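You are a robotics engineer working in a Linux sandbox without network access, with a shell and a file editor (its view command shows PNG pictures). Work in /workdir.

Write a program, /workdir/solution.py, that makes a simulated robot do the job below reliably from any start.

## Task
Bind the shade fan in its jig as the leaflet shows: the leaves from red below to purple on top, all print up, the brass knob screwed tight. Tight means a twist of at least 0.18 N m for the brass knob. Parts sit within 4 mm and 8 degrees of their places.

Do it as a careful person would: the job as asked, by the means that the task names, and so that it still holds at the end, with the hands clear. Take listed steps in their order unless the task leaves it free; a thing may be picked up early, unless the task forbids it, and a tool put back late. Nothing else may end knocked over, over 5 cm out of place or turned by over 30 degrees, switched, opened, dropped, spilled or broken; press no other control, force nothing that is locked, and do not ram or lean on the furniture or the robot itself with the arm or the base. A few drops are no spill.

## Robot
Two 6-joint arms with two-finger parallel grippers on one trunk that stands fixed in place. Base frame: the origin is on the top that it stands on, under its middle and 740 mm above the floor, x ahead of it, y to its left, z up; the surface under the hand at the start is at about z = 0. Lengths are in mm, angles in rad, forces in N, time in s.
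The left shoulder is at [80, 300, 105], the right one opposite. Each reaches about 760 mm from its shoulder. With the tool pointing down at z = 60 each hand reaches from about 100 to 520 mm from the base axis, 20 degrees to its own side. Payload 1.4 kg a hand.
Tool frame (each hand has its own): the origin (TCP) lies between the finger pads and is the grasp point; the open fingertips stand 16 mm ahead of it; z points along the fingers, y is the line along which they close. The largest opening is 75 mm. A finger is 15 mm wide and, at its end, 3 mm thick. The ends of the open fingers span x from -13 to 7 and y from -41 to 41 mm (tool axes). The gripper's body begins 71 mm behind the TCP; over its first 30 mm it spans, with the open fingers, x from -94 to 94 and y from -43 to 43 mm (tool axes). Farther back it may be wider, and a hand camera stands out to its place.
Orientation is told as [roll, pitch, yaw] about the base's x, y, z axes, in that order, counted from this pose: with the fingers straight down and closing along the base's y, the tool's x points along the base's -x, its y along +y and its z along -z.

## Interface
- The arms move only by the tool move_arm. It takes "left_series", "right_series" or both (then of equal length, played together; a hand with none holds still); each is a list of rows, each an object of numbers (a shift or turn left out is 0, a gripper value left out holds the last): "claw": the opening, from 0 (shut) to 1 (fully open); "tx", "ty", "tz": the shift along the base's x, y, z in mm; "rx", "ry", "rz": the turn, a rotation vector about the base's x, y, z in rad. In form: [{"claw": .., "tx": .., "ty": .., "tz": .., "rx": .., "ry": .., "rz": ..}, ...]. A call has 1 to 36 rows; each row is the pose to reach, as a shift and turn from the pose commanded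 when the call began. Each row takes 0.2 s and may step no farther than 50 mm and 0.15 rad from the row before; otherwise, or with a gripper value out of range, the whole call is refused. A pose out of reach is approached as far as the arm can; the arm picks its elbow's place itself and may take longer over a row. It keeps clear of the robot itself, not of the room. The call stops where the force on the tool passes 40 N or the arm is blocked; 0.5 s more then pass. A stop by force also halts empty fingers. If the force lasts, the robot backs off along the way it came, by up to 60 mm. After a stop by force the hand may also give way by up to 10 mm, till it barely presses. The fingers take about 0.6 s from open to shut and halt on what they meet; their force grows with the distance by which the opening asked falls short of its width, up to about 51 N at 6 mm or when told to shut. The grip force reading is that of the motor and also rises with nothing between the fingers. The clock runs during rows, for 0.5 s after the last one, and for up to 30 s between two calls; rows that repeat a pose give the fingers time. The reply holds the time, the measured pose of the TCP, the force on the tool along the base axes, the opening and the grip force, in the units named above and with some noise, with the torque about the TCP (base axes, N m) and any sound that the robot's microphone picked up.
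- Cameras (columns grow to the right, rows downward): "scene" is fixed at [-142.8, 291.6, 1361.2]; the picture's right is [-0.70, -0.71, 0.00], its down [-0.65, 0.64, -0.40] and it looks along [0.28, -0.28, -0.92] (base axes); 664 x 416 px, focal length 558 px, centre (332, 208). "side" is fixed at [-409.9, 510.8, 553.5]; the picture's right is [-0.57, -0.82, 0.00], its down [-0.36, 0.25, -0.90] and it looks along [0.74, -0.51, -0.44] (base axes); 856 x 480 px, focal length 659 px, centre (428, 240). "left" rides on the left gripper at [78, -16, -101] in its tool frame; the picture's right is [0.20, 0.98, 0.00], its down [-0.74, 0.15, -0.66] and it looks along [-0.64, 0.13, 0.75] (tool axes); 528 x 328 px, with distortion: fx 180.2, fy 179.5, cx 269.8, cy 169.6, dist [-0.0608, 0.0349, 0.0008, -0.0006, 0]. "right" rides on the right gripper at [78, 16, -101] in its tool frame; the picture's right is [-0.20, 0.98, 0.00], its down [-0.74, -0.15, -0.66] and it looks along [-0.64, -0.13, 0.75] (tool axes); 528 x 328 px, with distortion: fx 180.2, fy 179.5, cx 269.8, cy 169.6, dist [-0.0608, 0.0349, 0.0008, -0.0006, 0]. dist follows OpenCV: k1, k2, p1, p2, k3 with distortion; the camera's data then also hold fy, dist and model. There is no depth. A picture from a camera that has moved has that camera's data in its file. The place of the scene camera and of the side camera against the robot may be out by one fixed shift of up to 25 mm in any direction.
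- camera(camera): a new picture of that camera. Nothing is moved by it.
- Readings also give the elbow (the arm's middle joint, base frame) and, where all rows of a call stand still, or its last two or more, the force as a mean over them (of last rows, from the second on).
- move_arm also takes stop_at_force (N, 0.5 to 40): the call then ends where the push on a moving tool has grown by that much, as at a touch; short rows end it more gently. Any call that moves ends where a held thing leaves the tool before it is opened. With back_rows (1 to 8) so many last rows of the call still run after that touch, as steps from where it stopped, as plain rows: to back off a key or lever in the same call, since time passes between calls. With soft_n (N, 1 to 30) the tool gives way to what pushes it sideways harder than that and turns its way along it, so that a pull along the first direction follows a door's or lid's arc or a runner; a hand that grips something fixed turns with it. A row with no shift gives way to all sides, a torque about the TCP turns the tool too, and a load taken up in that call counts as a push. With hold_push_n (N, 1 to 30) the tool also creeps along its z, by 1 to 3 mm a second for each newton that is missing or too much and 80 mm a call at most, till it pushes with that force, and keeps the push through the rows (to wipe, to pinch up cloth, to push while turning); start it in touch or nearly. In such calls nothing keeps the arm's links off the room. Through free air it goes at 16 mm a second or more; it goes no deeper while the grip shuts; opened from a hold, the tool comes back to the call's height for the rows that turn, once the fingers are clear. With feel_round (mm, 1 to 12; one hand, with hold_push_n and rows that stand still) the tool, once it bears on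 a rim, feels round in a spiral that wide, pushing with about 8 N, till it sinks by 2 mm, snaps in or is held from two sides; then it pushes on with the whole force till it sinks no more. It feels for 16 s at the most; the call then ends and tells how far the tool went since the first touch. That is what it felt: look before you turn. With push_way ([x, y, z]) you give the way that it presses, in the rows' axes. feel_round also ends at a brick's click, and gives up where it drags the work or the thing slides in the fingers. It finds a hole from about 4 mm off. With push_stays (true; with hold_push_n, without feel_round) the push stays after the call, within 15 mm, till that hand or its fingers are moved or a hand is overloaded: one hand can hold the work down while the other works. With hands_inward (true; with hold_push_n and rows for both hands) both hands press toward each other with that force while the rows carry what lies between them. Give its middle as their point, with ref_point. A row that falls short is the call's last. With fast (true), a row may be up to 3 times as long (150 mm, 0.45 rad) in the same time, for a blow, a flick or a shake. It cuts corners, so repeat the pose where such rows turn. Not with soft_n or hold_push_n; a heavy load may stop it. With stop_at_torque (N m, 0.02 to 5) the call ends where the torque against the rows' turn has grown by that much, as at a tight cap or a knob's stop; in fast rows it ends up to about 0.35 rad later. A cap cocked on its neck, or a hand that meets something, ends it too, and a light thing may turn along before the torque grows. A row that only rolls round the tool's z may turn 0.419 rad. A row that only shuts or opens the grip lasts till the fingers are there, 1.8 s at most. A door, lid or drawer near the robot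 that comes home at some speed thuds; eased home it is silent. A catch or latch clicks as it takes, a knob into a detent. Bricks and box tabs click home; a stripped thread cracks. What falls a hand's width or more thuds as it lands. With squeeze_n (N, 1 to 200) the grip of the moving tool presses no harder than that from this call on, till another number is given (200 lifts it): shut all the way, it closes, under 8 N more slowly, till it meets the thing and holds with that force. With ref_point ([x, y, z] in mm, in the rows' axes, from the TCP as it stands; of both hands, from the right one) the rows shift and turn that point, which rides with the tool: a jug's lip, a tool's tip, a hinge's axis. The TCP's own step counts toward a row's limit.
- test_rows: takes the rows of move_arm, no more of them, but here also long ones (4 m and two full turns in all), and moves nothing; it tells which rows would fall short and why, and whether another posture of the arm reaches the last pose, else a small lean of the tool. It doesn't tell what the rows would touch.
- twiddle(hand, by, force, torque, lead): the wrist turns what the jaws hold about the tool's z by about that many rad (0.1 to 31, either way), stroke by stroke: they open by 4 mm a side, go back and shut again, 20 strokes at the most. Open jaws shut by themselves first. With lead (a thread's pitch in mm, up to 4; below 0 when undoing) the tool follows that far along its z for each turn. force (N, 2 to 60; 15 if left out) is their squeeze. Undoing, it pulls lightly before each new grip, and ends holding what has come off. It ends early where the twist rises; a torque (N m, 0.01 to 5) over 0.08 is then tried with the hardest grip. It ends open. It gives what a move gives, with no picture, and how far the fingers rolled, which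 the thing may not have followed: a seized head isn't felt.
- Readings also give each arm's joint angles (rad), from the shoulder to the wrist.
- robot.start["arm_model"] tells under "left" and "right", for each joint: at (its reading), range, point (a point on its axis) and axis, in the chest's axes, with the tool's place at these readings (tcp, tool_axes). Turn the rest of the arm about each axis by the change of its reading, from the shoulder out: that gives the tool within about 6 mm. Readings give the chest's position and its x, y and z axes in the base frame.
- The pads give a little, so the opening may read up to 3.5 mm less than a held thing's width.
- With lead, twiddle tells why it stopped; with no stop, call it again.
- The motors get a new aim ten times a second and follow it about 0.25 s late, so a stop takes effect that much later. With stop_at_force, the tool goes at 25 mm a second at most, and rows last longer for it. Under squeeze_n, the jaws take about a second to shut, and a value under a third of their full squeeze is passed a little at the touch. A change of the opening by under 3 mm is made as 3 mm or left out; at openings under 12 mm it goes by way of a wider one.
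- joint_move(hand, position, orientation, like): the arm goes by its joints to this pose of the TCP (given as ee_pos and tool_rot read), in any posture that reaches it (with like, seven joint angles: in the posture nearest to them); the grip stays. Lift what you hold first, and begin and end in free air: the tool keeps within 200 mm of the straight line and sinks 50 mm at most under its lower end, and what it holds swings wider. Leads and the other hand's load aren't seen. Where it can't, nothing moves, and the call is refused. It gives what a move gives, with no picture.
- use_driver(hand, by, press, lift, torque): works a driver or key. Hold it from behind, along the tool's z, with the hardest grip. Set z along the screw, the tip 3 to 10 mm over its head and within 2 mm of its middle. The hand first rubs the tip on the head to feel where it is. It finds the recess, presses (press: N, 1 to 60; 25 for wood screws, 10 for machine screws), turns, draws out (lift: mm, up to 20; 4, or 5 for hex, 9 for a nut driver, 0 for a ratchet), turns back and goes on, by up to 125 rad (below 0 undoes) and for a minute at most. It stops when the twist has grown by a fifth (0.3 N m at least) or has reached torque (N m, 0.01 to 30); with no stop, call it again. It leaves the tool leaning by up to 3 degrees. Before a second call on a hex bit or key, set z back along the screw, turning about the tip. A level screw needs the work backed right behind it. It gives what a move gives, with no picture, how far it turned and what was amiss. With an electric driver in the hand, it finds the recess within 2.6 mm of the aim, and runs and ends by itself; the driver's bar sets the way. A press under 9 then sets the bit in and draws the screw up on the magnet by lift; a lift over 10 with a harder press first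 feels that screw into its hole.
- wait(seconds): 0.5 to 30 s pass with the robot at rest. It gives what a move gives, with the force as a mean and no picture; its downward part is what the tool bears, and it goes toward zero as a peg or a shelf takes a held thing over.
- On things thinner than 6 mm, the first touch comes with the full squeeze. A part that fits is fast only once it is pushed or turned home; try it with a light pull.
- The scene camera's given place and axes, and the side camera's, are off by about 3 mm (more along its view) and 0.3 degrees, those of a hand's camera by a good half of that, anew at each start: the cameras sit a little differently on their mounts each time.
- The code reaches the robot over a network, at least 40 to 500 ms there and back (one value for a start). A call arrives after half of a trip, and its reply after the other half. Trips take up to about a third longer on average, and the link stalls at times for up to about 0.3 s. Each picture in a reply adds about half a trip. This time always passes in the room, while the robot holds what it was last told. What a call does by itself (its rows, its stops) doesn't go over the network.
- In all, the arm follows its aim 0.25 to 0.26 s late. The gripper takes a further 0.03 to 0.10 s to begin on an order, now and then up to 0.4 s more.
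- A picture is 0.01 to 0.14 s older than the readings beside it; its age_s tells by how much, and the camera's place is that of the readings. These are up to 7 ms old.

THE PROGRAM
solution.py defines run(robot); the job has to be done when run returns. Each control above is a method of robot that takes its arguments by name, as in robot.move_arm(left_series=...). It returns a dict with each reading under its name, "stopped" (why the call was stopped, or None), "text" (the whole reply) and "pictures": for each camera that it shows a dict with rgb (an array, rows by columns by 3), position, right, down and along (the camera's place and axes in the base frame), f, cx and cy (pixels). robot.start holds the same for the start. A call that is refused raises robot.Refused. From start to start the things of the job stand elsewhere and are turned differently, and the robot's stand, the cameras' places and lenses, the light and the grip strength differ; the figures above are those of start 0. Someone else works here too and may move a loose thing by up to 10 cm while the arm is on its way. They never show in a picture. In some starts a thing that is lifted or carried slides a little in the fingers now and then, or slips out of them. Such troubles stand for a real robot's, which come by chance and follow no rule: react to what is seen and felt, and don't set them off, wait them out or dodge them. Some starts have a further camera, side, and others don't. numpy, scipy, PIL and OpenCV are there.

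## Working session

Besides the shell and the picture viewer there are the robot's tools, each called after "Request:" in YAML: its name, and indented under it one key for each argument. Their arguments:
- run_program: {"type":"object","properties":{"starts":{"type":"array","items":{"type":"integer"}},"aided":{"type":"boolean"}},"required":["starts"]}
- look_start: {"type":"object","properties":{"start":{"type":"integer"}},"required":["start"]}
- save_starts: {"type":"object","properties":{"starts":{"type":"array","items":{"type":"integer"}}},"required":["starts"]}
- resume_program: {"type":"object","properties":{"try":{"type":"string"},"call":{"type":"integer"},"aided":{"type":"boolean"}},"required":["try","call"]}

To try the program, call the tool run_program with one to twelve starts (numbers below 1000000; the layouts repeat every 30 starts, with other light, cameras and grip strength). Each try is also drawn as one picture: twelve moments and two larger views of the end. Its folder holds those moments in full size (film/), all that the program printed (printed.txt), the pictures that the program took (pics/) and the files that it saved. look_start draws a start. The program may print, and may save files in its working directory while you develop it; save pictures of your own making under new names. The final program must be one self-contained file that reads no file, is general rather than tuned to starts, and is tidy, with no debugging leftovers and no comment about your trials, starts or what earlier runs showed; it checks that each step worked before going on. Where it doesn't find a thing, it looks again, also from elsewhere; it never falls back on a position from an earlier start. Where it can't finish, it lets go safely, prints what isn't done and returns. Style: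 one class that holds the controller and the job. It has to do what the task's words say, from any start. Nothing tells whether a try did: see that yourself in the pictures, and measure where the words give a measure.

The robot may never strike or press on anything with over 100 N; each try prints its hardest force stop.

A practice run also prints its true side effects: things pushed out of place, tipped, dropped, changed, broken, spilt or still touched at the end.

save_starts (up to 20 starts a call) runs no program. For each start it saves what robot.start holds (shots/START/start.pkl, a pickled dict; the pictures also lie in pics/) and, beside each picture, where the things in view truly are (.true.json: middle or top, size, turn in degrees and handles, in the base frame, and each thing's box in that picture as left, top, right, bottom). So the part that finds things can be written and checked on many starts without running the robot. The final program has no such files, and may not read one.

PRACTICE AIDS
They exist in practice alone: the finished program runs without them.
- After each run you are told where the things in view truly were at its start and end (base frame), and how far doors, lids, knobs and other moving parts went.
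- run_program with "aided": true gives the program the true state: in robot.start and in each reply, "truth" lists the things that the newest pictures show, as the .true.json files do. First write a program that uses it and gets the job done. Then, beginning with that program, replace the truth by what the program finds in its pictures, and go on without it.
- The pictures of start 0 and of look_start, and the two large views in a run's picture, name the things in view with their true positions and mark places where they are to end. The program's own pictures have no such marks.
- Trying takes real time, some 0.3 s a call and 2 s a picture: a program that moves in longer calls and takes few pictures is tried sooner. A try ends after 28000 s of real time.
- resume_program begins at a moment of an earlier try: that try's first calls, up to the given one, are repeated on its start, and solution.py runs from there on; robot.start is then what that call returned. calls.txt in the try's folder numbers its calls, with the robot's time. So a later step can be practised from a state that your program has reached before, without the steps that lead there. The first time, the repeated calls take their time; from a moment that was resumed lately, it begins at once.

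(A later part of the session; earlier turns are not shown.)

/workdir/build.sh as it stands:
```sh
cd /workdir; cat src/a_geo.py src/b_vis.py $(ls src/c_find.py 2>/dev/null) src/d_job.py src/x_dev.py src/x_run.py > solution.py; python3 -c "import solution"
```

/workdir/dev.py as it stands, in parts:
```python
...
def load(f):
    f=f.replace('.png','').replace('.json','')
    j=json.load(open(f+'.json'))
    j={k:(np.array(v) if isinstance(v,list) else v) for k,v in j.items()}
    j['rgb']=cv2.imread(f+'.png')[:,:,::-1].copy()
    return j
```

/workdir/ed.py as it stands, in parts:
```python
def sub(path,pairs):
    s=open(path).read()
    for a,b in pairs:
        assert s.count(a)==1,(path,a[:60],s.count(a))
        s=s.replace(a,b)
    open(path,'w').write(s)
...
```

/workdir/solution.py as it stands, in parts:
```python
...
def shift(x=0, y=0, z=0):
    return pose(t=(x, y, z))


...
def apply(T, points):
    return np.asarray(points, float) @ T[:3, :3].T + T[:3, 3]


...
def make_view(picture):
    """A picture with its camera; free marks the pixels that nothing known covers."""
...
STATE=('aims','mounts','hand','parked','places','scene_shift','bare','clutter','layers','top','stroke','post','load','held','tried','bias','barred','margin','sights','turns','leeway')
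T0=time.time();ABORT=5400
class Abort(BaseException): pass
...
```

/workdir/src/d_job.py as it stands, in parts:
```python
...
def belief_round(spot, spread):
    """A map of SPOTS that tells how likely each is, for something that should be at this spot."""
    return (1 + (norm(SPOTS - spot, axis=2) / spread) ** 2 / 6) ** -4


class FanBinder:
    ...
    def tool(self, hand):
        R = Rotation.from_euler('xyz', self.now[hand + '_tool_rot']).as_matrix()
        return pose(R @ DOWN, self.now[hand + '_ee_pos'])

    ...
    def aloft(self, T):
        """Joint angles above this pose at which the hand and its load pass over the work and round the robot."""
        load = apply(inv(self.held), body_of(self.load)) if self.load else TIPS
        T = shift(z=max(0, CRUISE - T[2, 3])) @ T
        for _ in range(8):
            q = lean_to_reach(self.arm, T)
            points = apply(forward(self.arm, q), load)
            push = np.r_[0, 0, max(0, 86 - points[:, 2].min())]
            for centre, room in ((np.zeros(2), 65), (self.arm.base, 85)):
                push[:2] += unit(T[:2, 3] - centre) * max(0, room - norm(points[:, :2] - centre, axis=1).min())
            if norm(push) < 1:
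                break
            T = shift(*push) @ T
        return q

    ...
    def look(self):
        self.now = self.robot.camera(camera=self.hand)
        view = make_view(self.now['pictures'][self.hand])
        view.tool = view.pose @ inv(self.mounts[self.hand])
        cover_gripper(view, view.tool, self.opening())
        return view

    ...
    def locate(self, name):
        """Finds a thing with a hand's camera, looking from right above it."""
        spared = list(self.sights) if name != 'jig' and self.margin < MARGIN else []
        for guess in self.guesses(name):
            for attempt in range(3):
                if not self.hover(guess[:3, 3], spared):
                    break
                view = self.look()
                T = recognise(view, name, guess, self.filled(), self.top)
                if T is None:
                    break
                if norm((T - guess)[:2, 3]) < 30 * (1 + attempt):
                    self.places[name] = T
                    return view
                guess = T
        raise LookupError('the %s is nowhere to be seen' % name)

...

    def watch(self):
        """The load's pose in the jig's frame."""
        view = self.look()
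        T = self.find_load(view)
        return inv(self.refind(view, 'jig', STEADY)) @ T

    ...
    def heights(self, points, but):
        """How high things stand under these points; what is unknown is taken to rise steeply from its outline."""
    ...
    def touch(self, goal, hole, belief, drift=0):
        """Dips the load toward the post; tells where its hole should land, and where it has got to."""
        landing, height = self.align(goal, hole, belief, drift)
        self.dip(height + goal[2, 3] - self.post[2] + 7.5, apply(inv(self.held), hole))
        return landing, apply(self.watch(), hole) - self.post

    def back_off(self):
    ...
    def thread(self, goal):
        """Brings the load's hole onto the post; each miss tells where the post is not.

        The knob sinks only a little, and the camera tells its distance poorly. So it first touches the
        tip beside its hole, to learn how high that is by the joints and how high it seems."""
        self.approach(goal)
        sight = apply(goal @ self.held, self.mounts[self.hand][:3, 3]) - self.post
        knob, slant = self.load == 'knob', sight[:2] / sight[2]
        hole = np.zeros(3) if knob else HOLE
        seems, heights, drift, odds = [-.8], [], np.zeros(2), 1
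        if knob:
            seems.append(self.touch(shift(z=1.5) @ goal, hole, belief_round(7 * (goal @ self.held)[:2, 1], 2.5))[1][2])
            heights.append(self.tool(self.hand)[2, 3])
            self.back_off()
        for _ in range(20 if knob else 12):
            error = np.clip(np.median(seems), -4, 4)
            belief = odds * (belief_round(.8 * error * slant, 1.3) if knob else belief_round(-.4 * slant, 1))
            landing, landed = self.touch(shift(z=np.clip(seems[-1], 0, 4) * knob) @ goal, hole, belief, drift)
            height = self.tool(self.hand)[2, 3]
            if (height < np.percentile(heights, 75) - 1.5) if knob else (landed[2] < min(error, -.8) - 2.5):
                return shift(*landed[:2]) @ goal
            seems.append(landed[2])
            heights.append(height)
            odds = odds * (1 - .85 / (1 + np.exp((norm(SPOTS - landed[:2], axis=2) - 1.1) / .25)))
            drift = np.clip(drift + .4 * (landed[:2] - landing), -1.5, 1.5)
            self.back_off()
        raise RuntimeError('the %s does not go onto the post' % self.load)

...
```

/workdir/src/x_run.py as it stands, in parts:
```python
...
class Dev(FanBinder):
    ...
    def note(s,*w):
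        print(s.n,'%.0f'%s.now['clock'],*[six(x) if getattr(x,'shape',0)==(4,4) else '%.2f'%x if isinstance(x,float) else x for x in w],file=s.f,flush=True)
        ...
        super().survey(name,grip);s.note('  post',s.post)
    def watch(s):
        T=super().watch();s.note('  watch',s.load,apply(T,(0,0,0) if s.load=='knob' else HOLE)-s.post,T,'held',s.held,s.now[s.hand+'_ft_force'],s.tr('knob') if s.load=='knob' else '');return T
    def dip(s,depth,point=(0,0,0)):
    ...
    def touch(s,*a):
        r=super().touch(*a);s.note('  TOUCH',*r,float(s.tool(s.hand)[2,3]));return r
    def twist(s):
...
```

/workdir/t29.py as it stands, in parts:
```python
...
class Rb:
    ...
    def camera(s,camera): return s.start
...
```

```bash
cd /workdir && sed -i 's/push = np.r_\[0, 0, max(0, 86/push = np.r_[0., 0., max(0, 86/' src/d_job.py && sh build.sh; ls runs/021_start3 runs/021_start3/pics | head -30; head -c 1500 runs/021_start3/calls.txt; python3 - <<'E'
import pickle
s=pickle.load(open('runs/021_start3/states.pkl','rb'))
for k,v in s.items(): print(k,v['layers'],v['load'])
E
```

```text
runs/021_start3:
calls.txt
film
film.png
log.txt
pics
printed.txt
rec.pkl
solution.py
states.pkl

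runs/021_start3/pics:
000_left.json
000_left.png
000_right.json
000_right.png
000_scene.json
000_scene.png
000_side.json
000_side.png
006_scene.json
006_scene.png
011_right.json
011_right.png
014_right.json
014_right.png
018_right.json
018_right.png
022_right.json
022_right.png
1 1.0 s move_arm
2 6.3 s move_arm
3 11.6 s move_arm
4 11.8 s camera
5 33.0 s test_rows
6 38.3 s move_arm
7 38.4 s camera
8 39.0 s test_rows
9 41.5 s move_arm
10 41.6 s camera
11 42.4 s test_rows
12 44.7 s move_arm
13 44.9 s camera
14 46.3 s move_arm
15 46.5 s test_rows
16 47.7 s move_arm
17 47.9 s camera
18 51.0 s move_arm
19 52.7 s move_arm
20 55.5 s move_arm
21 57.4 s move_arm
22 57.5 s camera
23 58.0 s camera
24 59.3 s test_rows
25 62.2 s move_arm
26 62.3 s camera
27 63.6 s move_arm
28 64.5 s move_arm
29 64.6 s camera
30 66.6 s test_rows
31 67.7 s move_arm
32 67.8 s camera
33 69.2 s move_arm
34 70.1 s move_arm
35 70.2 s camera
36 72.0 s test_rows
37 73.1 s move_arm
38 73.2 s camera
39 74.6 s move_arm
40 75.5 s move_arm
41 75.6 s camera
42 77.6 s test_rows
43 78.7 s move_arm
44 78.8 s camera
45 80.1 s move_arm
46 81.0 s move_arm
47 81.1 s camera
48 83.2 s test_rows
49 84.3 s move_arm
50 84.5 s camera
51 85.7 s move_arm
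52 86.6 s move_arm
53 86.7 s camera
54 88.9 s test_rows
55 90.0 s move_arm
56 90.1 s camera
57 91.5 s move_arm
58 92.4 s move_arm
59 92.5 s camera
60 95.3 s test_rows
61 96.4 s move_arm
62 96.5 s camera
63 97.9 s move_arm
64 98.7 s move_arm
65 98.9 s camera
66 100.8 s test_rows
67 101.8 s move_arm
68 102.0 s camera
69 103.4 s move_arm
70 104.3 s move_arm
71 104.4 s camera
72 106.4 s test_rows
73 107.4 s move_arm
74 107.6 s camera
75 109.0 s move_arm
76 109.8 s move_arm
77 110.0 s camera
78 111.8 s test_rows
79 112.9 s move_arm
80 113.0 s camera
81 114.4 s mov7 0 None
```

```bash
cd /workdir && cat src/b_vis.py src/c_find.py
```

```text
# ---------------------------------------------------------------- pictures

def make_view(picture):
    """A picture with its camera; free marks the pixels that nothing known covers."""
    u, _, vt = np.linalg.svd(np.array([picture['right'], picture['down'], picture['along']], float))
    image = np.asarray(picture['rgb'], np.float32)
    free = np.zeros(image.shape[:2], np.uint8)
    free[3:-3, 3:-3] = 1
    pixels = image[:2 * len(image) // 3:4, ::4].reshape(-1, 3)
    top = pixels.max(1)
    grey = pixels[(np.ptp(pixels, axis=1) < .25 * top) & (top > 90) & (top < 250)]
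    return SimpleNamespace(
        image=image, free=free, pose=pose((u @ vt).T, picture['position']),
        focal=np.array([picture['f'], picture.get('fy', picture['f'])]),
        centre=np.array([picture['cx'], picture['cy']]) - .5, lens=np.array(picture.get('dist', [0] * 5), float),
        grey=np.median(grey, 0) if len(grey) > 50 else np.full(3, 170, np.float32))


def project(view, points):
    Q = (points - view.pose[:3, 3]) @ view.pose[:3, :3]
    z = np.maximum(Q[..., 2], 1e-3)
    x, y = Q[..., 0] / z, Q[..., 1] / z
    r = x * x + y * y
    k1, k2, p1, p2 = view.lens[:4]
    g = 1 + r * (k1 + r * k2)
    uv = np.stack([x * g + 2 * p1 * x * y + p2 * (r + 2 * x * x), y * g + p1 * (r + 2 * y * y) + 2 * p2 * x * y], -1)
    return np.clip(uv * view.focal + view.centre, -2e4, 2e4)


def sample(view, uv):
    uv = uv.astype(np.float32)
    found = cv2.remap(view.image, uv[..., 0], uv[..., 1], cv2.INTER_CUBIC, borderMode=cv2.BORDER_REPLICATE)
    return np.clip(found, 1, 255)


def sees(view, uv):
    rows, columns = view.free.shape
    return view.free[np.clip(uv[..., 1] + .5, 0, rows - 1).astype(int),
                     np.clip(uv[..., 0] + .5, 0, columns - 1).astype(int)] > 0


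def cover(view, corners, margin=2):
    """Marks as covered what lies behind the convex body with these corners."""
    corners = np.asarray(corners, float)
    parts = np.linspace(0, .5, 5)[:, None, None, None]
    uv = project(view, (corners[:, None] * parts + corners * (1 - parts)).reshape(-1, 3))
    hull = cv2.convexHull(np.round(uv).astype(np.int32))
    cv2.fillConvexPoly(view.free, hull, 0)
    cv2.polylines(view.free, [hull], True, 0, 2 * margin)


def corners_of(low, high):
    return np.array([(x, y, z) for x in (low[0], high[0]) for y in (low[1], high[1]) for z in (low[2], high[2])], float)


FINGER = np.array([(7, 0, 16), (-5, 0, 16), (7, 3, 16), (-5, 3, 16), (7, 0, -62), (5, 25, -60), (-45, 0, -27),
                   (-90, 0, -52)], float)
PALM = corners_of((-90, -75, -75), (2, 75, -58))


def cover_gripper(view, tool, opening):
    for side in (1, -1):
        cover(view, apply(tool, (FINGER + (0, opening / 2, 0)) * (1, side, 1)))
    cover(view, apply(tool, PALM))


def cover_arm(view, arm, q):
    tool, points, _ = chain(arm, q)
    joints = [np.r_[arm.base, 0], points[1], points[2], points[3], apply(tool, arm.wrist)]
    for a, b in zip(joints, joints[1:]):
        cover(view, np.r_[corners_of(a - 32, a + 32), corners_of(b - 32, b + 32)])
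    cover(view, apply(tool, np.r_[corners_of((-95, -45, -130), (100, 45, -60)), corners_of((-5, -41, 0), (7, 41, 16))]))


# ---------------------------------------------------------------- shapes of the things
# A shape is an array of edge points: place (3), direction (3) and kind. An outline has the thing on its left.

STEP, OUTLINE, PRINTED = range(3)
LENGTH, WIDTH, THICK = 160, 42, 4
HOLE = np.array([-64.4, 0, 0])
POST = 45
SEAT = 22
PINS = [(60, 25.8, 64.5), (60, -25.8, 64.5), (-49.8, 25.8, 34), (-49.8, -25.8, 34), (84.8, 0, 34), (-84.8, 0, 34)]
KNOB_RADIUS, KNOB_HEIGHT = 13.7, 13
LEAVES = ['red', 'orange', 'yellow', 'green', 'teal', 'blue', 'purple']
PLATES = ['back cover'] + LEAVES + ['front cover']
TOPS = {'knob': KNOB_HEIGHT, 'jig': 12}


def line(a, b, step=3, kind=STEP, margin=1.5):
    a, b = np.array(a, float), np.array(b, float)
    length = norm(b - a)
    parts = np.linspace(margin, length - margin, max(2, int(length / step)))[:, None] / length
    return np.c_[a + (b - a) * parts, np.tile(np.r_[unit(b - a), kind], (len(parts), 1))]


def ring(centre, radius, count, kind=STEP):
    a = np.arange(count) * 2 * np.pi / count
    return np.c_[centre + radius * np.c_[np.cos(a), np.sin(a), 0 * a], -np.sin(a), np.cos(a), 0 * a, kind + 0 * a]


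def rectangle(x0, x1, y, heights, step=3, kind=STEP):
    """Edges of a rectangle, each at its own height; None leaves one out."""
    c = [(x1, -y), (x1, y), (x0, y), (x0, -y)]
    return [line(c[i] + (z,), c[(i + 1) % 4] + (z,), step, kind) for i, z in enumerate(heights) if z is not None]


def facing(x, y, eye):
    """How far the eye stands out beyond each side of a block, as a slope."""
    return np.array([eye[0] - x, eye[1] - y, -eye[0] - x, -eye[1] - y]) / max(eye[2], 1)


def rod(x, y, radius, z0, z1, eye, step=2.5):
    way = eye[:2] - (x, y)
    if norm(way) < 3 * radius:
        return []
    angles = np.arctan2(way[1], way[0]) + np.array([1, -1]) * np.arccos(radius / norm(way))
    sides = [(x + radius * np.cos(a), y + radius * np.sin(a)) for a in angles]
    return [line(s + (z0,), s + (z1,), step, margin=.5) for s in sides]


def unhidden(edges, low, high, eye):
    """The edge points whose line to the eye passes clear of a block."""
    edges = np.concatenate(edges)
    way = eye - edges[:, :3] + 1e-6
    a, b = (np.array(low) - edges[:, :3]) / way, (np.array(high) - edges[:, :3]) / way
    return edges[np.maximum(np.minimum(a, b).max(1), 0) >= np.maximum(a, b).min(1)]


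def plate_shape(name, eye):
    heights = np.where(facing(LENGTH / 2, WIDTH / 2, eye) > 0, 0, THICK)
    edges = rectangle(-LENGTH / 2, LENGTH / 2, WIDTH / 2, heights, kind=OUTLINE)
    edges += edges[::2]
    if name == 'back cover':
        edges += rod(HOLE[0], 0, 2.8, THICK + 1, POST - 2, eye, 2) + [ring(HOLE + UP * POST, 1.9, 10)]
    else:
        edges += [ring(HOLE + UP * THICK, 3.6, 20)]
    if 'cover' not in name:
        edges += rectangle(-48.8, -26.2, 18.3, [THICK] * 4)
        edges += rectangle(-22, 77, 16.3, [None, THICK, None, THICK], 4, PRINTED)
    return np.concatenate(edges)


def jig_shape(layers, top, eye):
    """The jig with so many plates in it; top is the pose of the uppermost one, where that is known."""
    slopes = facing(107.6, 42.65, eye)
    edges = rectangle(-107.6, 107.6, 42.65, [11.8 if s < .05 or s > .2 else None for s in slopes], kind=OUTLINE)
    edges += rectangle(-107.6, 107.6, 42.65, [.5 if s > .05 else None for s in slopes])
    for x, y, height in PINS:
        edges += [ring((x, y, height), 2, 10)] + rod(x, y, 3.9, 14, height - 4, eye)
    if not layers:
        return np.concatenate(edges + rectangle(-77.4, 77.4, 12.5, [SEAT] * 4))
    edges = unhidden(edges, (-82, -23, SEAT), (82, 23, SEAT + THICK * layers + 1), eye)
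    return edges if top is None else np.r_[edges, seen_from(inv(top), plain(shape_of(PLATES[layers - 1])))(eye)]


def post_shape(layers, eye):
    return np.concatenate([ring((0, 0, 0), 2, 14)] + rod(0, 0, 2.8, THICK * layers + 1 - POST, -2, eye, 1.5))


def knob_shape(eye):
    foot = ring((0, 0, 0), KNOB_RADIUS, 32)
    foot = foot[foot[:, :2] @ eye[:2] > KNOB_RADIUS * (KNOB_RADIUS + .25 * eye[2])]
    return np.concatenate([ring((0, 0, KNOB_HEIGHT), KNOB_RADIUS, 40), foot]
                          + rod(0, 0, KNOB_RADIUS, 1, KNOB_HEIGHT - 1, eye, 2))


def shape_of(name, layers=0, top=None):
    if name == 'jig':
        return lambda eye: jig_shape(layers, top, eye)
    return knob_shape if name == 'knob' else lambda eye: plate_shape(name, eye)


def plain(shape):
    """The same shape, without regard to the colour inside its outline."""
    def edges_from(eye):
        edges = shape(eye)
        edges[edges[:, 6] == OUTLINE, 6] = STEP
        return edges
    return edges_from


def seen_from(frame, shape):
    """The same shape, told in another frame."""
    def moved(eye):
        edges = shape(apply(frame, eye))
        return np.c_[apply(inv(frame), edges[:, :3]), edges[:, 3:6] @ frame[:3, :3], edges[:, 6]]
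    return moved


def blocks_of(name, layers=0):
    """The thing as upright blocks, its main body first: middle, half length, half width and height."""
    if name == 'knob':
        return [(0, 0, KNOB_RADIUS, KNOB_RADIUS, KNOB_HEIGHT)]
    if name == 'jig':
        return ([(0, 0, 107.6, 42.5, TOPS['jig']), (0, 0, LENGTH / 2, WIDTH / 2, SEAT + THICK * layers)]
                + [(x, y, 4, 4, top) for x, y, top in PINS + [(HOLE[0], 0, SEAT + POST)]])
    return [(0, 0, LENGTH / 2, WIDTH / 2, THICK)] + [(HOLE[0], 0, 3, 3, POST)] * (name == 'back cover')


def body_of(name):
    _, _, x, y, top = blocks_of(name)[0]
    return corners_of((-x, -y, 0), (x, y, top))


# ---------------------------------------------------------------- fitting a shape to a picture

HUES = dict(red=-1, orange=25, yellow=48, green=140, teal=180, blue=223, purple=271, jig=33, knob=43)


def tint(view, colours, name):
    """How much of a thing's own colour these colours have, in light or shade."""
    r, g, b = np.moveaxis((colours + 12) / view.grey, -1, 0)
    light = (r + g + b) / 3
    chroma = (r - (g + b) / 2 + .866j * (g - b)) / (1.5 * light)
    if name not in HUES:
        return np.log(light) * (.6 if name == 'back cover' else -.4) - 1.5 * abs(chroma)
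    chroma = chroma * np.exp(-1j * np.radians(HUES[name]))
    return chroma.real - 1.5 * abs(chroma.imag)


def edge_offers(view, name, edges, T, reach):
    """For each edge point: its pixel, its normal, and the offsets and weights of what may be its edge along that."""
    points = apply(T, edges[:, :3])
    uv = project(view, points)
    along = unit(project(view, points + .1 * edges[:, 3:6] @ T[:3, :3].T) - uv)
    normal = np.c_[-along[:, 1], along[:, 0]]
    offsets = np.arange(-reach - 2.5, reach + 2.51, .5)
    grid = uv[:, None] + normal[:, None] * offsets[:, None]
    profile = sum(sample(view, grid + along[:, None] * k) for k in (-1, 0, 1)) / 3

    def at(values, pixels):
        return values[:, 4 + int(2 * pixels):len(offsets) - 4 + int(2 * pixels)]

    light, own = profile.mean(2), tint(view, profile, name)
    step = norm(at(profile, .5) - at(profile, -.5), axis=2)
    strength = np.minimum(step, .6 * norm(at(profile, 2) - at(profile, -2), axis=2))
    printed = edges[:, 6] == PRINTED
    step[printed] = (at(light, 1.5) + at(light, -1.5) - 2 * at(light, 0))[printed]
    strength[printed] = 2.5 * np.maximum(np.minimum(at(light, 1.5), at(light, -1.5)) - at(light, 0), 0)[printed]
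    weight = strength ** 2 / (strength ** 2 + (5 + .04 * at(light, 0)) ** 2)
    outline = edges[:, 6] == OUTLINE
    weight[outline] *= np.clip(.3 + 10 * (at(own, -1.5) - at(own, 1.5)), .1, 1)[outline]
    before, here, after = step[:, :-2], step[:, 1:-1], step[:, 2:]
    weight = weight[:, 1:-1] * ((here > before) & (here >= after) & sees(view, grid[:, 5:-5]))
    exact = offsets[5:-5] + .25 * (before - after) / np.minimum(before - 2 * here + after, -1e-6)
    best = np.argsort(-weight, axis=1)[:, :2 + reach // 2]
    return uv, normal, np.take_along_axis(exact, best, 1).clip(-99, 99), np.take_along_axis(weight, best, 1)


def likeliest(J, offsets, weights, sure, back, reach):
    """Searches all small changes of pose for the one that brings most edge points onto an edge."""
    chance = np.random.default_rng(0)
    places = np.arange(-reach - 1, reach + 1.01, .5)
    changes = chance.normal(size=(1500, 6)) / np.sqrt(np.diag(sure)) - back
    changes[:300] = .3 * chance.normal(size=(300, 6)) / np.sqrt(np.diag(sure))
    for blur in np.geomspace(max(1, reach / 5), .7, 6):
        worth = (weights[..., None] * np.exp(-.5 * ((places - offsets[..., None]) / blur) ** 2)).max(1)
        cells = np.clip(2 * (changes @ J.T - places[0]) + .5, 0, len(places) - 1).astype(int)
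        value = worth[np.arange(len(J)), cells].sum(1) - ((changes + back) ** 2 @ np.diag(sure))
        best = changes[np.argsort(-value)[:40]]
        steps = np.linalg.cholesky(inv(3 * J.T @ J / len(J) / blur ** 2 + 4 * sure))
        changes = np.r_[best, np.repeat(best, 12, 0) + chance.normal(size=(480, 6)) @ steps.T]
    return best[0]


def fit(view, name, shape, guess, spread, reaches=(12, 5, 2, 2)):
    """The pose at which a shape's edges lie on the picture's. spread: how far off the guess may be, in its axes."""
    T, axes, sure = guess, guess[:3, :3], np.diag(1 / np.array(spread, float) ** 2)
    for reach in reaches:
        edges = shape(apply(inv(T), view.pose[:3, 3]))
        edges = edges[sees(view, project(view, apply(T, edges[:, :3])))]
        if len(edges) < 12:
            return SimpleNamespace(pose=guess, score=-np.inf, share=0, count=0)
        uv, normal, offsets, weights = edge_offers(view, name, edges, T, reach)
        points, rows = apply(T, edges[:, :3]), np.arange(len(edges))
        slope = np.stack([((project(view, points + .1 * e) - uv) * normal).sum(1) * 10 for e in np.eye(3)], 1)
        J = np.c_[np.cross(points - T[:3, 3], slope) @ axes, slope @ axes]
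        back = np.r_[rotation_vector(inv(guess) @ T), apply(inv(guess), T[:3, 3])]
        change = likeliest(J, offsets, weights, sure, back, reach) if reach > 2 else np.zeros(6)
        for scale in (1.2, .9, .7, .7):
            misses = offsets - (J @ change)[:, None]
            trusts = weights / (1 + (misses / scale) ** 2) ** 2
            best = trusts.argmax(1)
            trust = 1.5 * trusts[rows, best]
            H = J.T @ (J * trust[:, None]) + sure
            change = np.linalg.solve(H, J.T @ (trust * offsets[rows, best]) - sure @ back)
        T = pose(turn(axes @ change[:3]) @ T[:3, :3], T[:3, 3] + axes @ change[3:])
    hits = weights[rows, best] * np.exp(-.5 * (misses[rows, best] / .7) ** 2)
    tall = hits[edges[:, 2] > 13.5]
    return SimpleNamespace(pose=T, score=(2 * hits - 1).sum() + len(tall) / 2, share=hits.mean(), count=hits.sum(),
                           tall=(tall.sum() + 2) / (len(tall) + 2), uv=uv, hits=hits,
                           edges=edges, miss=misses[rows, best], J=J)



# ---------------------------------------------------------------- searching a picture

CELL = 4
FAINTEST = {'orange': .2, 'yellow': .13, 'jig': .04, 'back cover': 0, 'front cover': -.2, 'knob': .05}


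def plan_view(view, low, high, z):
    """The picture as a map of the level plane at this height: its colours, and which cells are seen."""
    x, y = np.meshgrid(np.arange(low[0], high[0], CELL), np.arange(low[1], high[1], CELL), indexing='ij')
    points = np.stack([x, y, z + 0 * x], -1)
    uv = project(view, points)
    ahead = unit(points - view.pose[:3, 3]) @ view.pose[:3, 2] > .4
    return sample(view, uv), sees(view, uv) & ahead


def patch(x0, x1, y0, y1, across=2):
    along = round((x1 - x0) / 14) + 1
    return np.array([(x, y) for x in np.linspace(x0, x1, along) for y in np.linspace(y0, y1, across)])


def zones_of(name):
    """Where a thing shows its own colour, where that has ended, and where it bears white marks."""
    if name == 'knob':
        circle = ring(np.zeros(3), 1, 16)[:, :2]
        return np.split(8 * circle, 2), np.split(23 * circle, 8), []
    x, y = (107, 42) if name == 'jig' else (LENGTH / 2, WIDTH / 2)
    around = [patch(10 - x, x - 10, side, side, 1) for side in (y + 8, -y - 8)]
    around += [patch(end, end, 10 - y, y - 10, 3) for end in (x + 8, -x - 8)]
    if name == 'front cover':
        return ([patch(-52, -34, -12, 12, 3), patch(-74, -74, -12, 12), patch(72, 72, -12, 12, 3)], around,
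                [patch(start, start + 16, -8, 8, 4) for start in (-16, 10, 36)])
    if name in ('jig', 'back cover'):
        return [patch(x * a, x * b, 9 - y, y - 9) for a, b in ((-.9, -.4), (-.25, .25), (.4, .9))], around, []
    return ([patch(-72, -57, -13, 13), patch(-16, 20, -12, 12), patch(36, 72, -12, 12)], around,
            2 * [patch(-42, -33, -12, 12, 3)])


def candidates(view, name, low, high, z, count=4):
    """The level poses on this plane at which the picture looks most like the thing, each with a score up to 1."""
    pad = 32
    colours, seen = plan_view(view, np.array(low) - CELL * pad, np.array(high) + CELL * pad, z)
    own, white = tint(view, colours, name), tint(view, colours, 'back cover')
    light = np.log(((colours + 12) / view.grey).mean(2))
    if name == 'knob':
        own = own.clip(0) + .6 * light.clip(0)
    grain = np.sqrt(cv2.blur((light - cv2.blur(light, (3, 3))) ** 2, (2, 2)).clip(0))
    layers = np.float32([own, white, light, grain, np.ones_like(own)] * seen[None])
    rows, columns = np.array(own.shape) - 2 * pad
    inside, around, marks = zones_of(name)
    best, best_yaw = np.zeros((2, rows, columns), np.float32)
    for yaw in np.radians(np.arange(0, 1 if name == 'knob' else 360 if marks else 180, 5)):
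        def means(zone):
            cells = np.round(zone @ turn(UP * yaw)[:2, :2].T / CELL).astype(int) + pad
            total = sum(layers[:, i:i + rows, j:j + columns] for i, j in cells)
            share = np.where(total[4] > .4 * len(cells), total[4], np.nan)
            return SimpleNamespace(**dict(zip(('own', 'white', 'light', 'grain'), total[:4] / share)))

        parts, borders, prints = ([means(zone) for zone in zones] for zones in (inside, around, marks))
        body = np.fmax(parts[0].own, parts[-1].own)
        cues = [(part.own - FAINTEST.get(name, .08)) / .15 for part in parts]
        cues += [(body - border.own) / .17 for border in borders]
        if name == 'front cover':
            cues += [np.minimum((mark.grain - parts[0].grain) / .1, (mark.white + .2) / .15) for mark in prints]
            cues += [np.minimum((mark.light - parts[0].light) / .3, (mark.light + .3) / .3) for mark in prints]
        else:
            cues += [np.minimum(mark.white - parts[0].white, mark.white + .25) / .2 for mark in prints]
        if name == 'knob':
            cues += 2 * [1.3 - np.ptp([border.white for border in borders], axis=0) / .2]
        cues = np.nan_to_num(cues, nan=.25)
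        score = np.exp(2 * np.log(cues.clip(.03, 1) + .02 * cues.clip(0, 3)).mean(0))
        best_yaw[score > best] = yaw
        best = np.maximum(best, score)
    found = []
    for _ in range(count):
        i, j = np.unravel_index(best.argmax(), best.shape)
        place = level(low[0] + CELL * i, low[1] + CELL * j, z - TOPS.get(name, THICK), best_yaw[i, j])
        found.append((best[i, j], place))
        cv2.circle(best, (int(j), int(i)), 10, 0, -1)
    return found


def has_colour(view, name, T):
    """Whether the thing at this pose shows its own colour."""
    zone = np.concatenate(zones_of(name)[0])
    uv = project(view, apply(T, np.c_[zone, np.full(len(zone), TOPS.get(name, THICK))]))
    uv = uv[sees(view, uv)]
    if len(uv) < 3:
        return False
    colours = sample(view, uv[None])[0]
    own = tint(view, colours, name)
    if name in LEAVES and max(LEAVES, key=lambda leaf: np.percentile(tint(view, colours, leaf), 70)) != name:
        return False
    if name == 'knob':
        return .27 < np.median(own) < .42
    return np.percentile(own, 70) > (-.15 if 'cover' in name else .06)


def is_good(view, name, found):
    """Whether a fit can be trusted; a knob that glints has to be told by its outline alone."""
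    if name == 'knob':
        return found.count > 15 and found.share > (.58 if has_colour(view, name, found.pose) else .82)
    return (found.share > .55 and found.count > 40 and found.tall > (.42 if name == 'jig' else .3)
            and has_colour(view, name, found.pose))


def hints(view, name, layers, low, high, z=14, count=4):
    """Candidates for a thing; a jig that holds plates is sought by the uppermost one."""
    if name != 'jig' or not layers:
        return candidates(view, name, low, high, z, count)
    found = candidates(view, PLATES[layers - 1], low, high, SEAT + THICK * layers, count)
    return [(score, level(*T[:2, 3], 0, yaw_of(T))) for score, T in found]


def recognise(view, name, guess, layers=0, top=None, reach=130):
    """Searches the picture round a guess for a thing, however it lies; gives its pose or None."""
    def starts():
        yield guess
        for z in (14, 42, 68)[:1 if name == 'jig' else 3]:
            for score, T in hints(view, name, layers, guess[:2, 3] - reach, guess[:2, 3] + reach, z, 2):
                if score > .12:
                    yield T

    shape, best, highest = shape_of(name, layers, top), None, 18 if name == 'jig' else 80
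    ends = [level(0, 0, 0, yaw) for yaw in ((0, np.pi) if name in ('jig', 'back cover') else (0,))]
    changes = [shift(x) for x in (0, 22, -22)]
    if name in PLATES:
        changes += [pose(turn(lean)) for lean in np.array([(5, 0, 0), (-5, 0, 0), (10, 0, 0), (-10, 0, 0), (0, 4, 0), (0, -4, 0)]) / 20]
    for T in starts():
        for change in changes:
            for end in ends:
                found = fit(view, name, shape, T @ change @ end, (.08, .07, .08, 9, 9, 8), (16, 6, 2, 2))
                found = fit(view, name, shape, found.pose, (.08, .05, .04, 4, 4, 4), (6, 2, 2))
                if is_good(view, name, found) and -18 < found.pose[2, 3] < highest and (not best or found.score > best.score):
                    best = found
            if best and best.share > .76:
                return best.pose
        if best and best.share > .65:
            break
    return best and best.pose


def occupied(view, low, high):
    """A map of where something other than the bare table shows, and of where the picture shows anything."""
    colours, seen = plan_view(view, low, high, 0)
    colours = (colours + 12) / view.grey
    light = np.log(colours.mean(2))
    hue = cv2.blur(colours / colours.mean(2, keepdims=True), (2, 2))
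    busy = (np.ptp(hue, axis=2) > .14) | (abs(light - cv2.medianBlur(np.float32(light), 5)) > .12)
    busy |= np.hypot(*np.gradient(light)) > .07
    _, labels, measures, _ = cv2.connectedComponentsWithStats(np.uint8(busy & seen))
    busy &= seen & (measures[labels, cv2.CC_STAT_AREA] > 20)
    disc = cv2.getStructuringElement(cv2.MORPH_ELLIPSE, (11, 11))
    return cv2.morphologyEx(np.uint8(busy), cv2.MORPH_CLOSE, disc) > 0, seen
```

```bash
cd /workdir && sed -i 's/ABORT=5400/ABORT=330/' solution.py && grep -n "ABORT=" solution.py
```

```text
1529:T0=time.time();ABORT=330
```

Request:
run_program:
  starts: [8]
  aided: true

```text
start 8: the program ran to its end; ended at 37 s after 11 calls; force stops 0; side effects: none; picture: runs/023_start8/film.png
truly, at the start (base frame, mm): binding jig middle [305.0, -220.0, 32.0], turned -90.0 degrees; back cover middle [415.0, -291.0, 36.0], turned 66.0 degrees; red shade leaf middle [409.0, -15.0, 16.0], turned -103.0 degrees; orange shade leaf middle [320.0, -490.0, 16.0], turned -86.0 degrees; yellow shade leaf middle [172.0, -498.0, 16.0], turned -85.0 degrees; green shade leaf middle [337.0, 0.0, 16.0], turned -101.0 degrees; teal shade leaf middle [192.0, 30.0, 16.0], turned -100.0 degrees; blue shade leaf middle [246.0, -494.0, 16.0], turned -90.0 degrees; purple shade leaf middle [394.0, -486.0, 16.0], turned -88.0 degrees; front cover middle [264.0, 15.0, 16.0], turned -104.0 degrees; brass knob middle [454.0, -133.0, 7.0], turned -100.0 degrees; cover rest middle [406.0, -231.0, 7.0], turned -92.0 degrees; tape cuttings box middle [575.0, 235.0, 35.0], turned -90.0 degrees; leaflet middle [606.0, -238.0, 133.0], turned -89.0 degrees; leaf rest middle [283.0, -492.0, 7.0], turned -87.0 degrees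; leaf rest middle [301.0, 8.0, 7.0], turned -102.0 degrees
truly, at the end (base frame, mm): binding jig middle [305.0, -220.0, 32.0], turned -90.0 degrees; back cover middle [415.0, -291.0, 36.0], turned 66.0 degrees; red shade leaf middle [409.0, -15.0, 16.0], turned -103.0 degrees; orange shade leaf middle [320.0, -490.0, 16.0], turned -86.0 degrees; yellow shade leaf middle [172.0, -498.0, 16.0], turned -85.0 degrees; green shade leaf middle [337.0, 0.0, 16.0], turned -101.0 degrees; teal shade leaf middle [192.0, 30.0, 16.0], turned -100.0 degrees; blue shade leaf middle [246.0, -494.0, 16.0], turned -90.0 degrees; purple shade leaf middle [394.0, -486.0, 16.0], turned -88.0 degrees; front cover middle [264.0, 15.0, 16.0], turned -104.0 degrees; brass knob middle [454.0, -133.0, 7.0], turned -100.0 degrees; leaf rest middle [283.0, -492.0, 7.0], turned -87.0 degrees
Not done: back cover, red, orange, yellow, green, teal, blue, purple, front cover, knob ('right_grip_width').
layers 0 wall 52 cpu 12 [] 0
```

```bash
cd /workdir && grep -n -A6 "def look" old/src021b/d_job.py; cat runs/023_start8/pics/0*_right.json | tail -30 | cut -c1-600; cat ed.py; cat t32.py
```

```text
259:    def look(self):
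260-        view = make_view(self.robot.camera(camera=self.hand)['pictures'][self.hand])
261-        view.tool = view.pose @ inv(self.mounts[self.hand])
262-        cover_gripper(view, view.tool, self.opening())
263-        return view
264-
265-    def overview(self, picture=None):
{"position": [320.5, -280.3, 225.1], "right": [0.2052, 0.9787, 0.0022], "down": [0.7468, -0.1581, 0.646], "along": [0.6326, -0.1309, -0.7634], "f": 180.2, "cx": 269.8, "cy": 169.6, "fy": 179.5, "dist": [-0.0608, 0.0349, 0.0008, -0.0006, 0], "model": "radial", "age_s": 0.107}{"position": [208.6, -225.3, 235.0], "right": [-0.1286, 0.9917, 0.0086], "down": [0.75, 0.0916, 0.6552], "along": [0.6489, 0.0906, -0.7554], "f": 180.2, "cx": 269.8, "cy": 169.6, "fy": 179.5, "dist": [-0.0608, 0.0349, 0.0008, -0.0006, 0], "model": "radial", "age_s": 0.101}
def sub(path,pairs):
    s=open(path).read()
    for a,b in pairs:
        assert s.count(a)==1,(path,a[:60],s.count(a))
        s=s.replace(a,b)
    open(path,'w').write(s)
def between(path,a,b,new):
    s=open(path).read();i=s.index(a);j=s.index(b,i) if b else len(s)
    open(path,'w').write(s[:i]+new+s[j:])
from lib import *
import re,sys
for run in sorted(sum([[os.path.basename(p) for p in glob.glob(f'runs/{a}*')] for a in sys.argv[1:]],[])):
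    try: D={d['n']:d for d in pickle.load(open(f'runs/{run}/rec.pkl','rb'))}
    except Exception: continue
    if run=='018_start3': continue
    T=[]
    for l in open(f'runs/{run}/log.txt'):
        if 'BEGIN' in l: T=[]
        if 'watch' in l and 'TROUBLE' not in l: n=int(l.split()[0]);d=D[n]
        if 'TOUCH' in l:
            m=re.search(r'TOUCH \[(.*?)\] \[(.*?)\] (\S+)',l);T.append(np.array(m[2].split(),float))
        if 'THREADED knob' in l and T:
            J=[f for f in d['fits'] if f['name']=='jig'][-1]
            s=apply(inv(J['pose']),d['pose'][:3,3])-(-64.4,0,67);u=unit(s[:2]);w=np.array([-u[1],u[0]])
            print(run,'slope %.2f'%(norm(s[:2])/s[2]),'refz',T[0][2],'final along %.1f across %.1f z %.1f'%(T[-1][:2]@u,T[-1][:2]@w,T[-1][2]),d['truth'].get('knob',{}).get('centre'),'misses',[(round(t[:2]@u,1).item(),round(t[:2]@w,1).item()) for t in T[1:-1]])
```

```bash
cd /workdir && python3 - <<'E'
from ed import *
sub('src/d_job.py',[
("""        self.now = self.robot.camera(camera=self.hand)
        view = make_view(self.now['pictures'][self.hand])
""","""        view = make_view(self.robot.camera(camera=self.hand)['pictures'][self.hand])
"""),
('''    def watch(self):
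        """The load's pose in the jig's frame."""
        view = self.look()
''','''    def watch(self, view=None):
        """The load's pose in the jig's frame."""
        view = view or self.look()
'''),
('''        """Dips the load toward the post; tells where its hole should land, and where it has got to."""''',
 '''        """Dips the load toward the post; tells where its hole should land, where it has got to, and the tool's height."""'''),
("""        return landing, apply(self.watch(), hole) - self.post
""","""        view = self.look()
        return landing, apply(self.watch(view), hole) - self.post, view.tool[2, 3]
"""),
("""            seems.append(self.touch(shift(z=1.5) @ goal, hole, belief_round(7 * (goal @ self.held)[:2, 1], 2.5))[1][2])
            heights.append(self.tool(self.hand)[2, 3])
""","""            _, landed, height = self.touch(shift(z=1.5) @ goal, hole, belief_round(7 * (goal @ self.held)[:2, 1], 2.5))
            seems.append(landed[2])
            heights.append(height)
"""),
("""            landing, landed = self.touch(shift(z=np.clip(seems[-1], 0, 4) * knob) @ goal, hole, belief, drift)
            height = self.tool(self.hand)[2, 3]
""","""            landing, landed, height = self.touch(shift(z=np.clip(seems[-1], 0, 4) * knob) @ goal, hole, belief, drift)
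"""),
])
sub('src/x_run.py',[
("def watch(s):\n        T=super().watch();","def watch(s,v=None):\n        T=super().watch(v);"),
("s.note('  TOUCH',*r,float(s.tool(s.hand)[2,3]))","s.note('  TOUCH',*r[:2],float(r[2]),float(s.tool(s.hand)[2,3]))"),
])
E
sh build.sh; sed -i 's/ABORT=5400/ABORT=330/' solution.py
```

```text
(no output)
```

Request:
run_program:
  starts: [8]
  aided: true

```text
start 8: the program ran to its end; ended at 220 s after 161 calls; force stops 0; side effects: fan yellow is still touched; picture: runs/024_start8/film.png
truly, at the start (base frame, mm): binding jig middle [305.0, -220.0, 32.0], turned -90.0 degrees; back cover middle [415.0, -291.0, 36.0], turned 66.0 degrees; red shade leaf middle [409.0, -15.0, 16.0], turned -103.0 degrees; orange shade leaf middle [320.0, -490.0, 16.0], turned -86.0 degrees; yellow shade leaf middle [172.0, -498.0, 16.0], turned -85.0 degrees; green shade leaf middle [337.0, 0.0, 16.0], turned -101.0 degrees; teal shade leaf middle [192.0, 30.0, 16.0], turned -100.0 degrees; blue shade leaf middle [246.0, -494.0, 16.0], turned -90.0 degrees; purple shade leaf middle [394.0, -486.0, 16.0], turned -88.0 degrees; front cover middle [264.0, 15.0, 16.0], turned -104.0 degrees; brass knob middle [454.0, -133.0, 7.0], turned -100.0 degrees; cover rest middle [406.0, -231.0, 7.0], turned -92.0 degrees; tape cuttings box middle [575.0, 235.0, 35.0], turned -90.0 degrees; leaflet middle [606.0, -238.0, 133.0], turned -89.0 degrees; leaf rest middle [283.0, -492.0, 7.0], turned -87.0 degrees; leaf rest middle [301.0, 8.0, 7.0], turned -102.0 degrees
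truly, at the end (base frame, mm): binding jig middle [305.0, -220.0, 32.0], turned -90.0 degrees; back cover middle [306.0, -219.0, 44.0], turned -90.0 degrees; red shade leaf middle [305.0, -219.0, 28.0], turned -91.0 degrees; orange shade leaf middle [306.0, -220.0, 32.0], turned -90.0 degrees; yellow shade leaf middle [303.0, -220.0, 120.0], turned -91.0 degrees; green shade leaf middle [337.0, 0.0, 16.0], turned -101.0 degrees; teal shade leaf middle [192.0, 30.0, 16.0], turned -100.0 degrees; blue shade leaf middle [246.0, -494.0, 16.0], turned -90.0 degrees; purple shade leaf middle [394.0, -486.0, 16.0], turned -88.0 degrees; front cover middle [264.0, 15.0, 16.0], turned -104.0 degrees; brass knob middle [454.0, -133.0, 7.0], turned -100.0 degrees; cover rest middle [406.0, -231.0, 7.0], turned -92.0 degrees; leaf rest middle [301.0, 8.0, 7.0], turned -102.0 degrees; leaflet middle [606.0, -238.0, 133.0], turned -89.0 degrees; leaf rest middle [283.0, -492.0, 7.0], turned -87.0 degrees
ABORTED
layers 3 wall 332 cpu 20 [] 0
```

```bash
cd /workdir && sh build.sh; grep -n "ABORT=" solution.py; grep -E "OFF|TROUBLE" runs/024_start8/log.txt | head
```

```text
1529:T0=time.time();ABORT=5400
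57 96    OFF [ -3. -20.  11. -55.  11.  -7.]  ['take', 'take', 'travel']
58 96    OFF [  4.  -0.   2. -50.   3.  -2.]  ['take', 'take', 'travel']
62 99    OFF [ -2.  22. -32.  65. -22.   2.]  ['take', 'take', 'go']
64 102    OFF [  4.  23. -13.  55.  -7.  11.] settle ['take', 'take', 'poise']
67 107    OFF [ -1.   3.  -3. -65.  -3.   2.]  ['take', 'take', 'rise']
```

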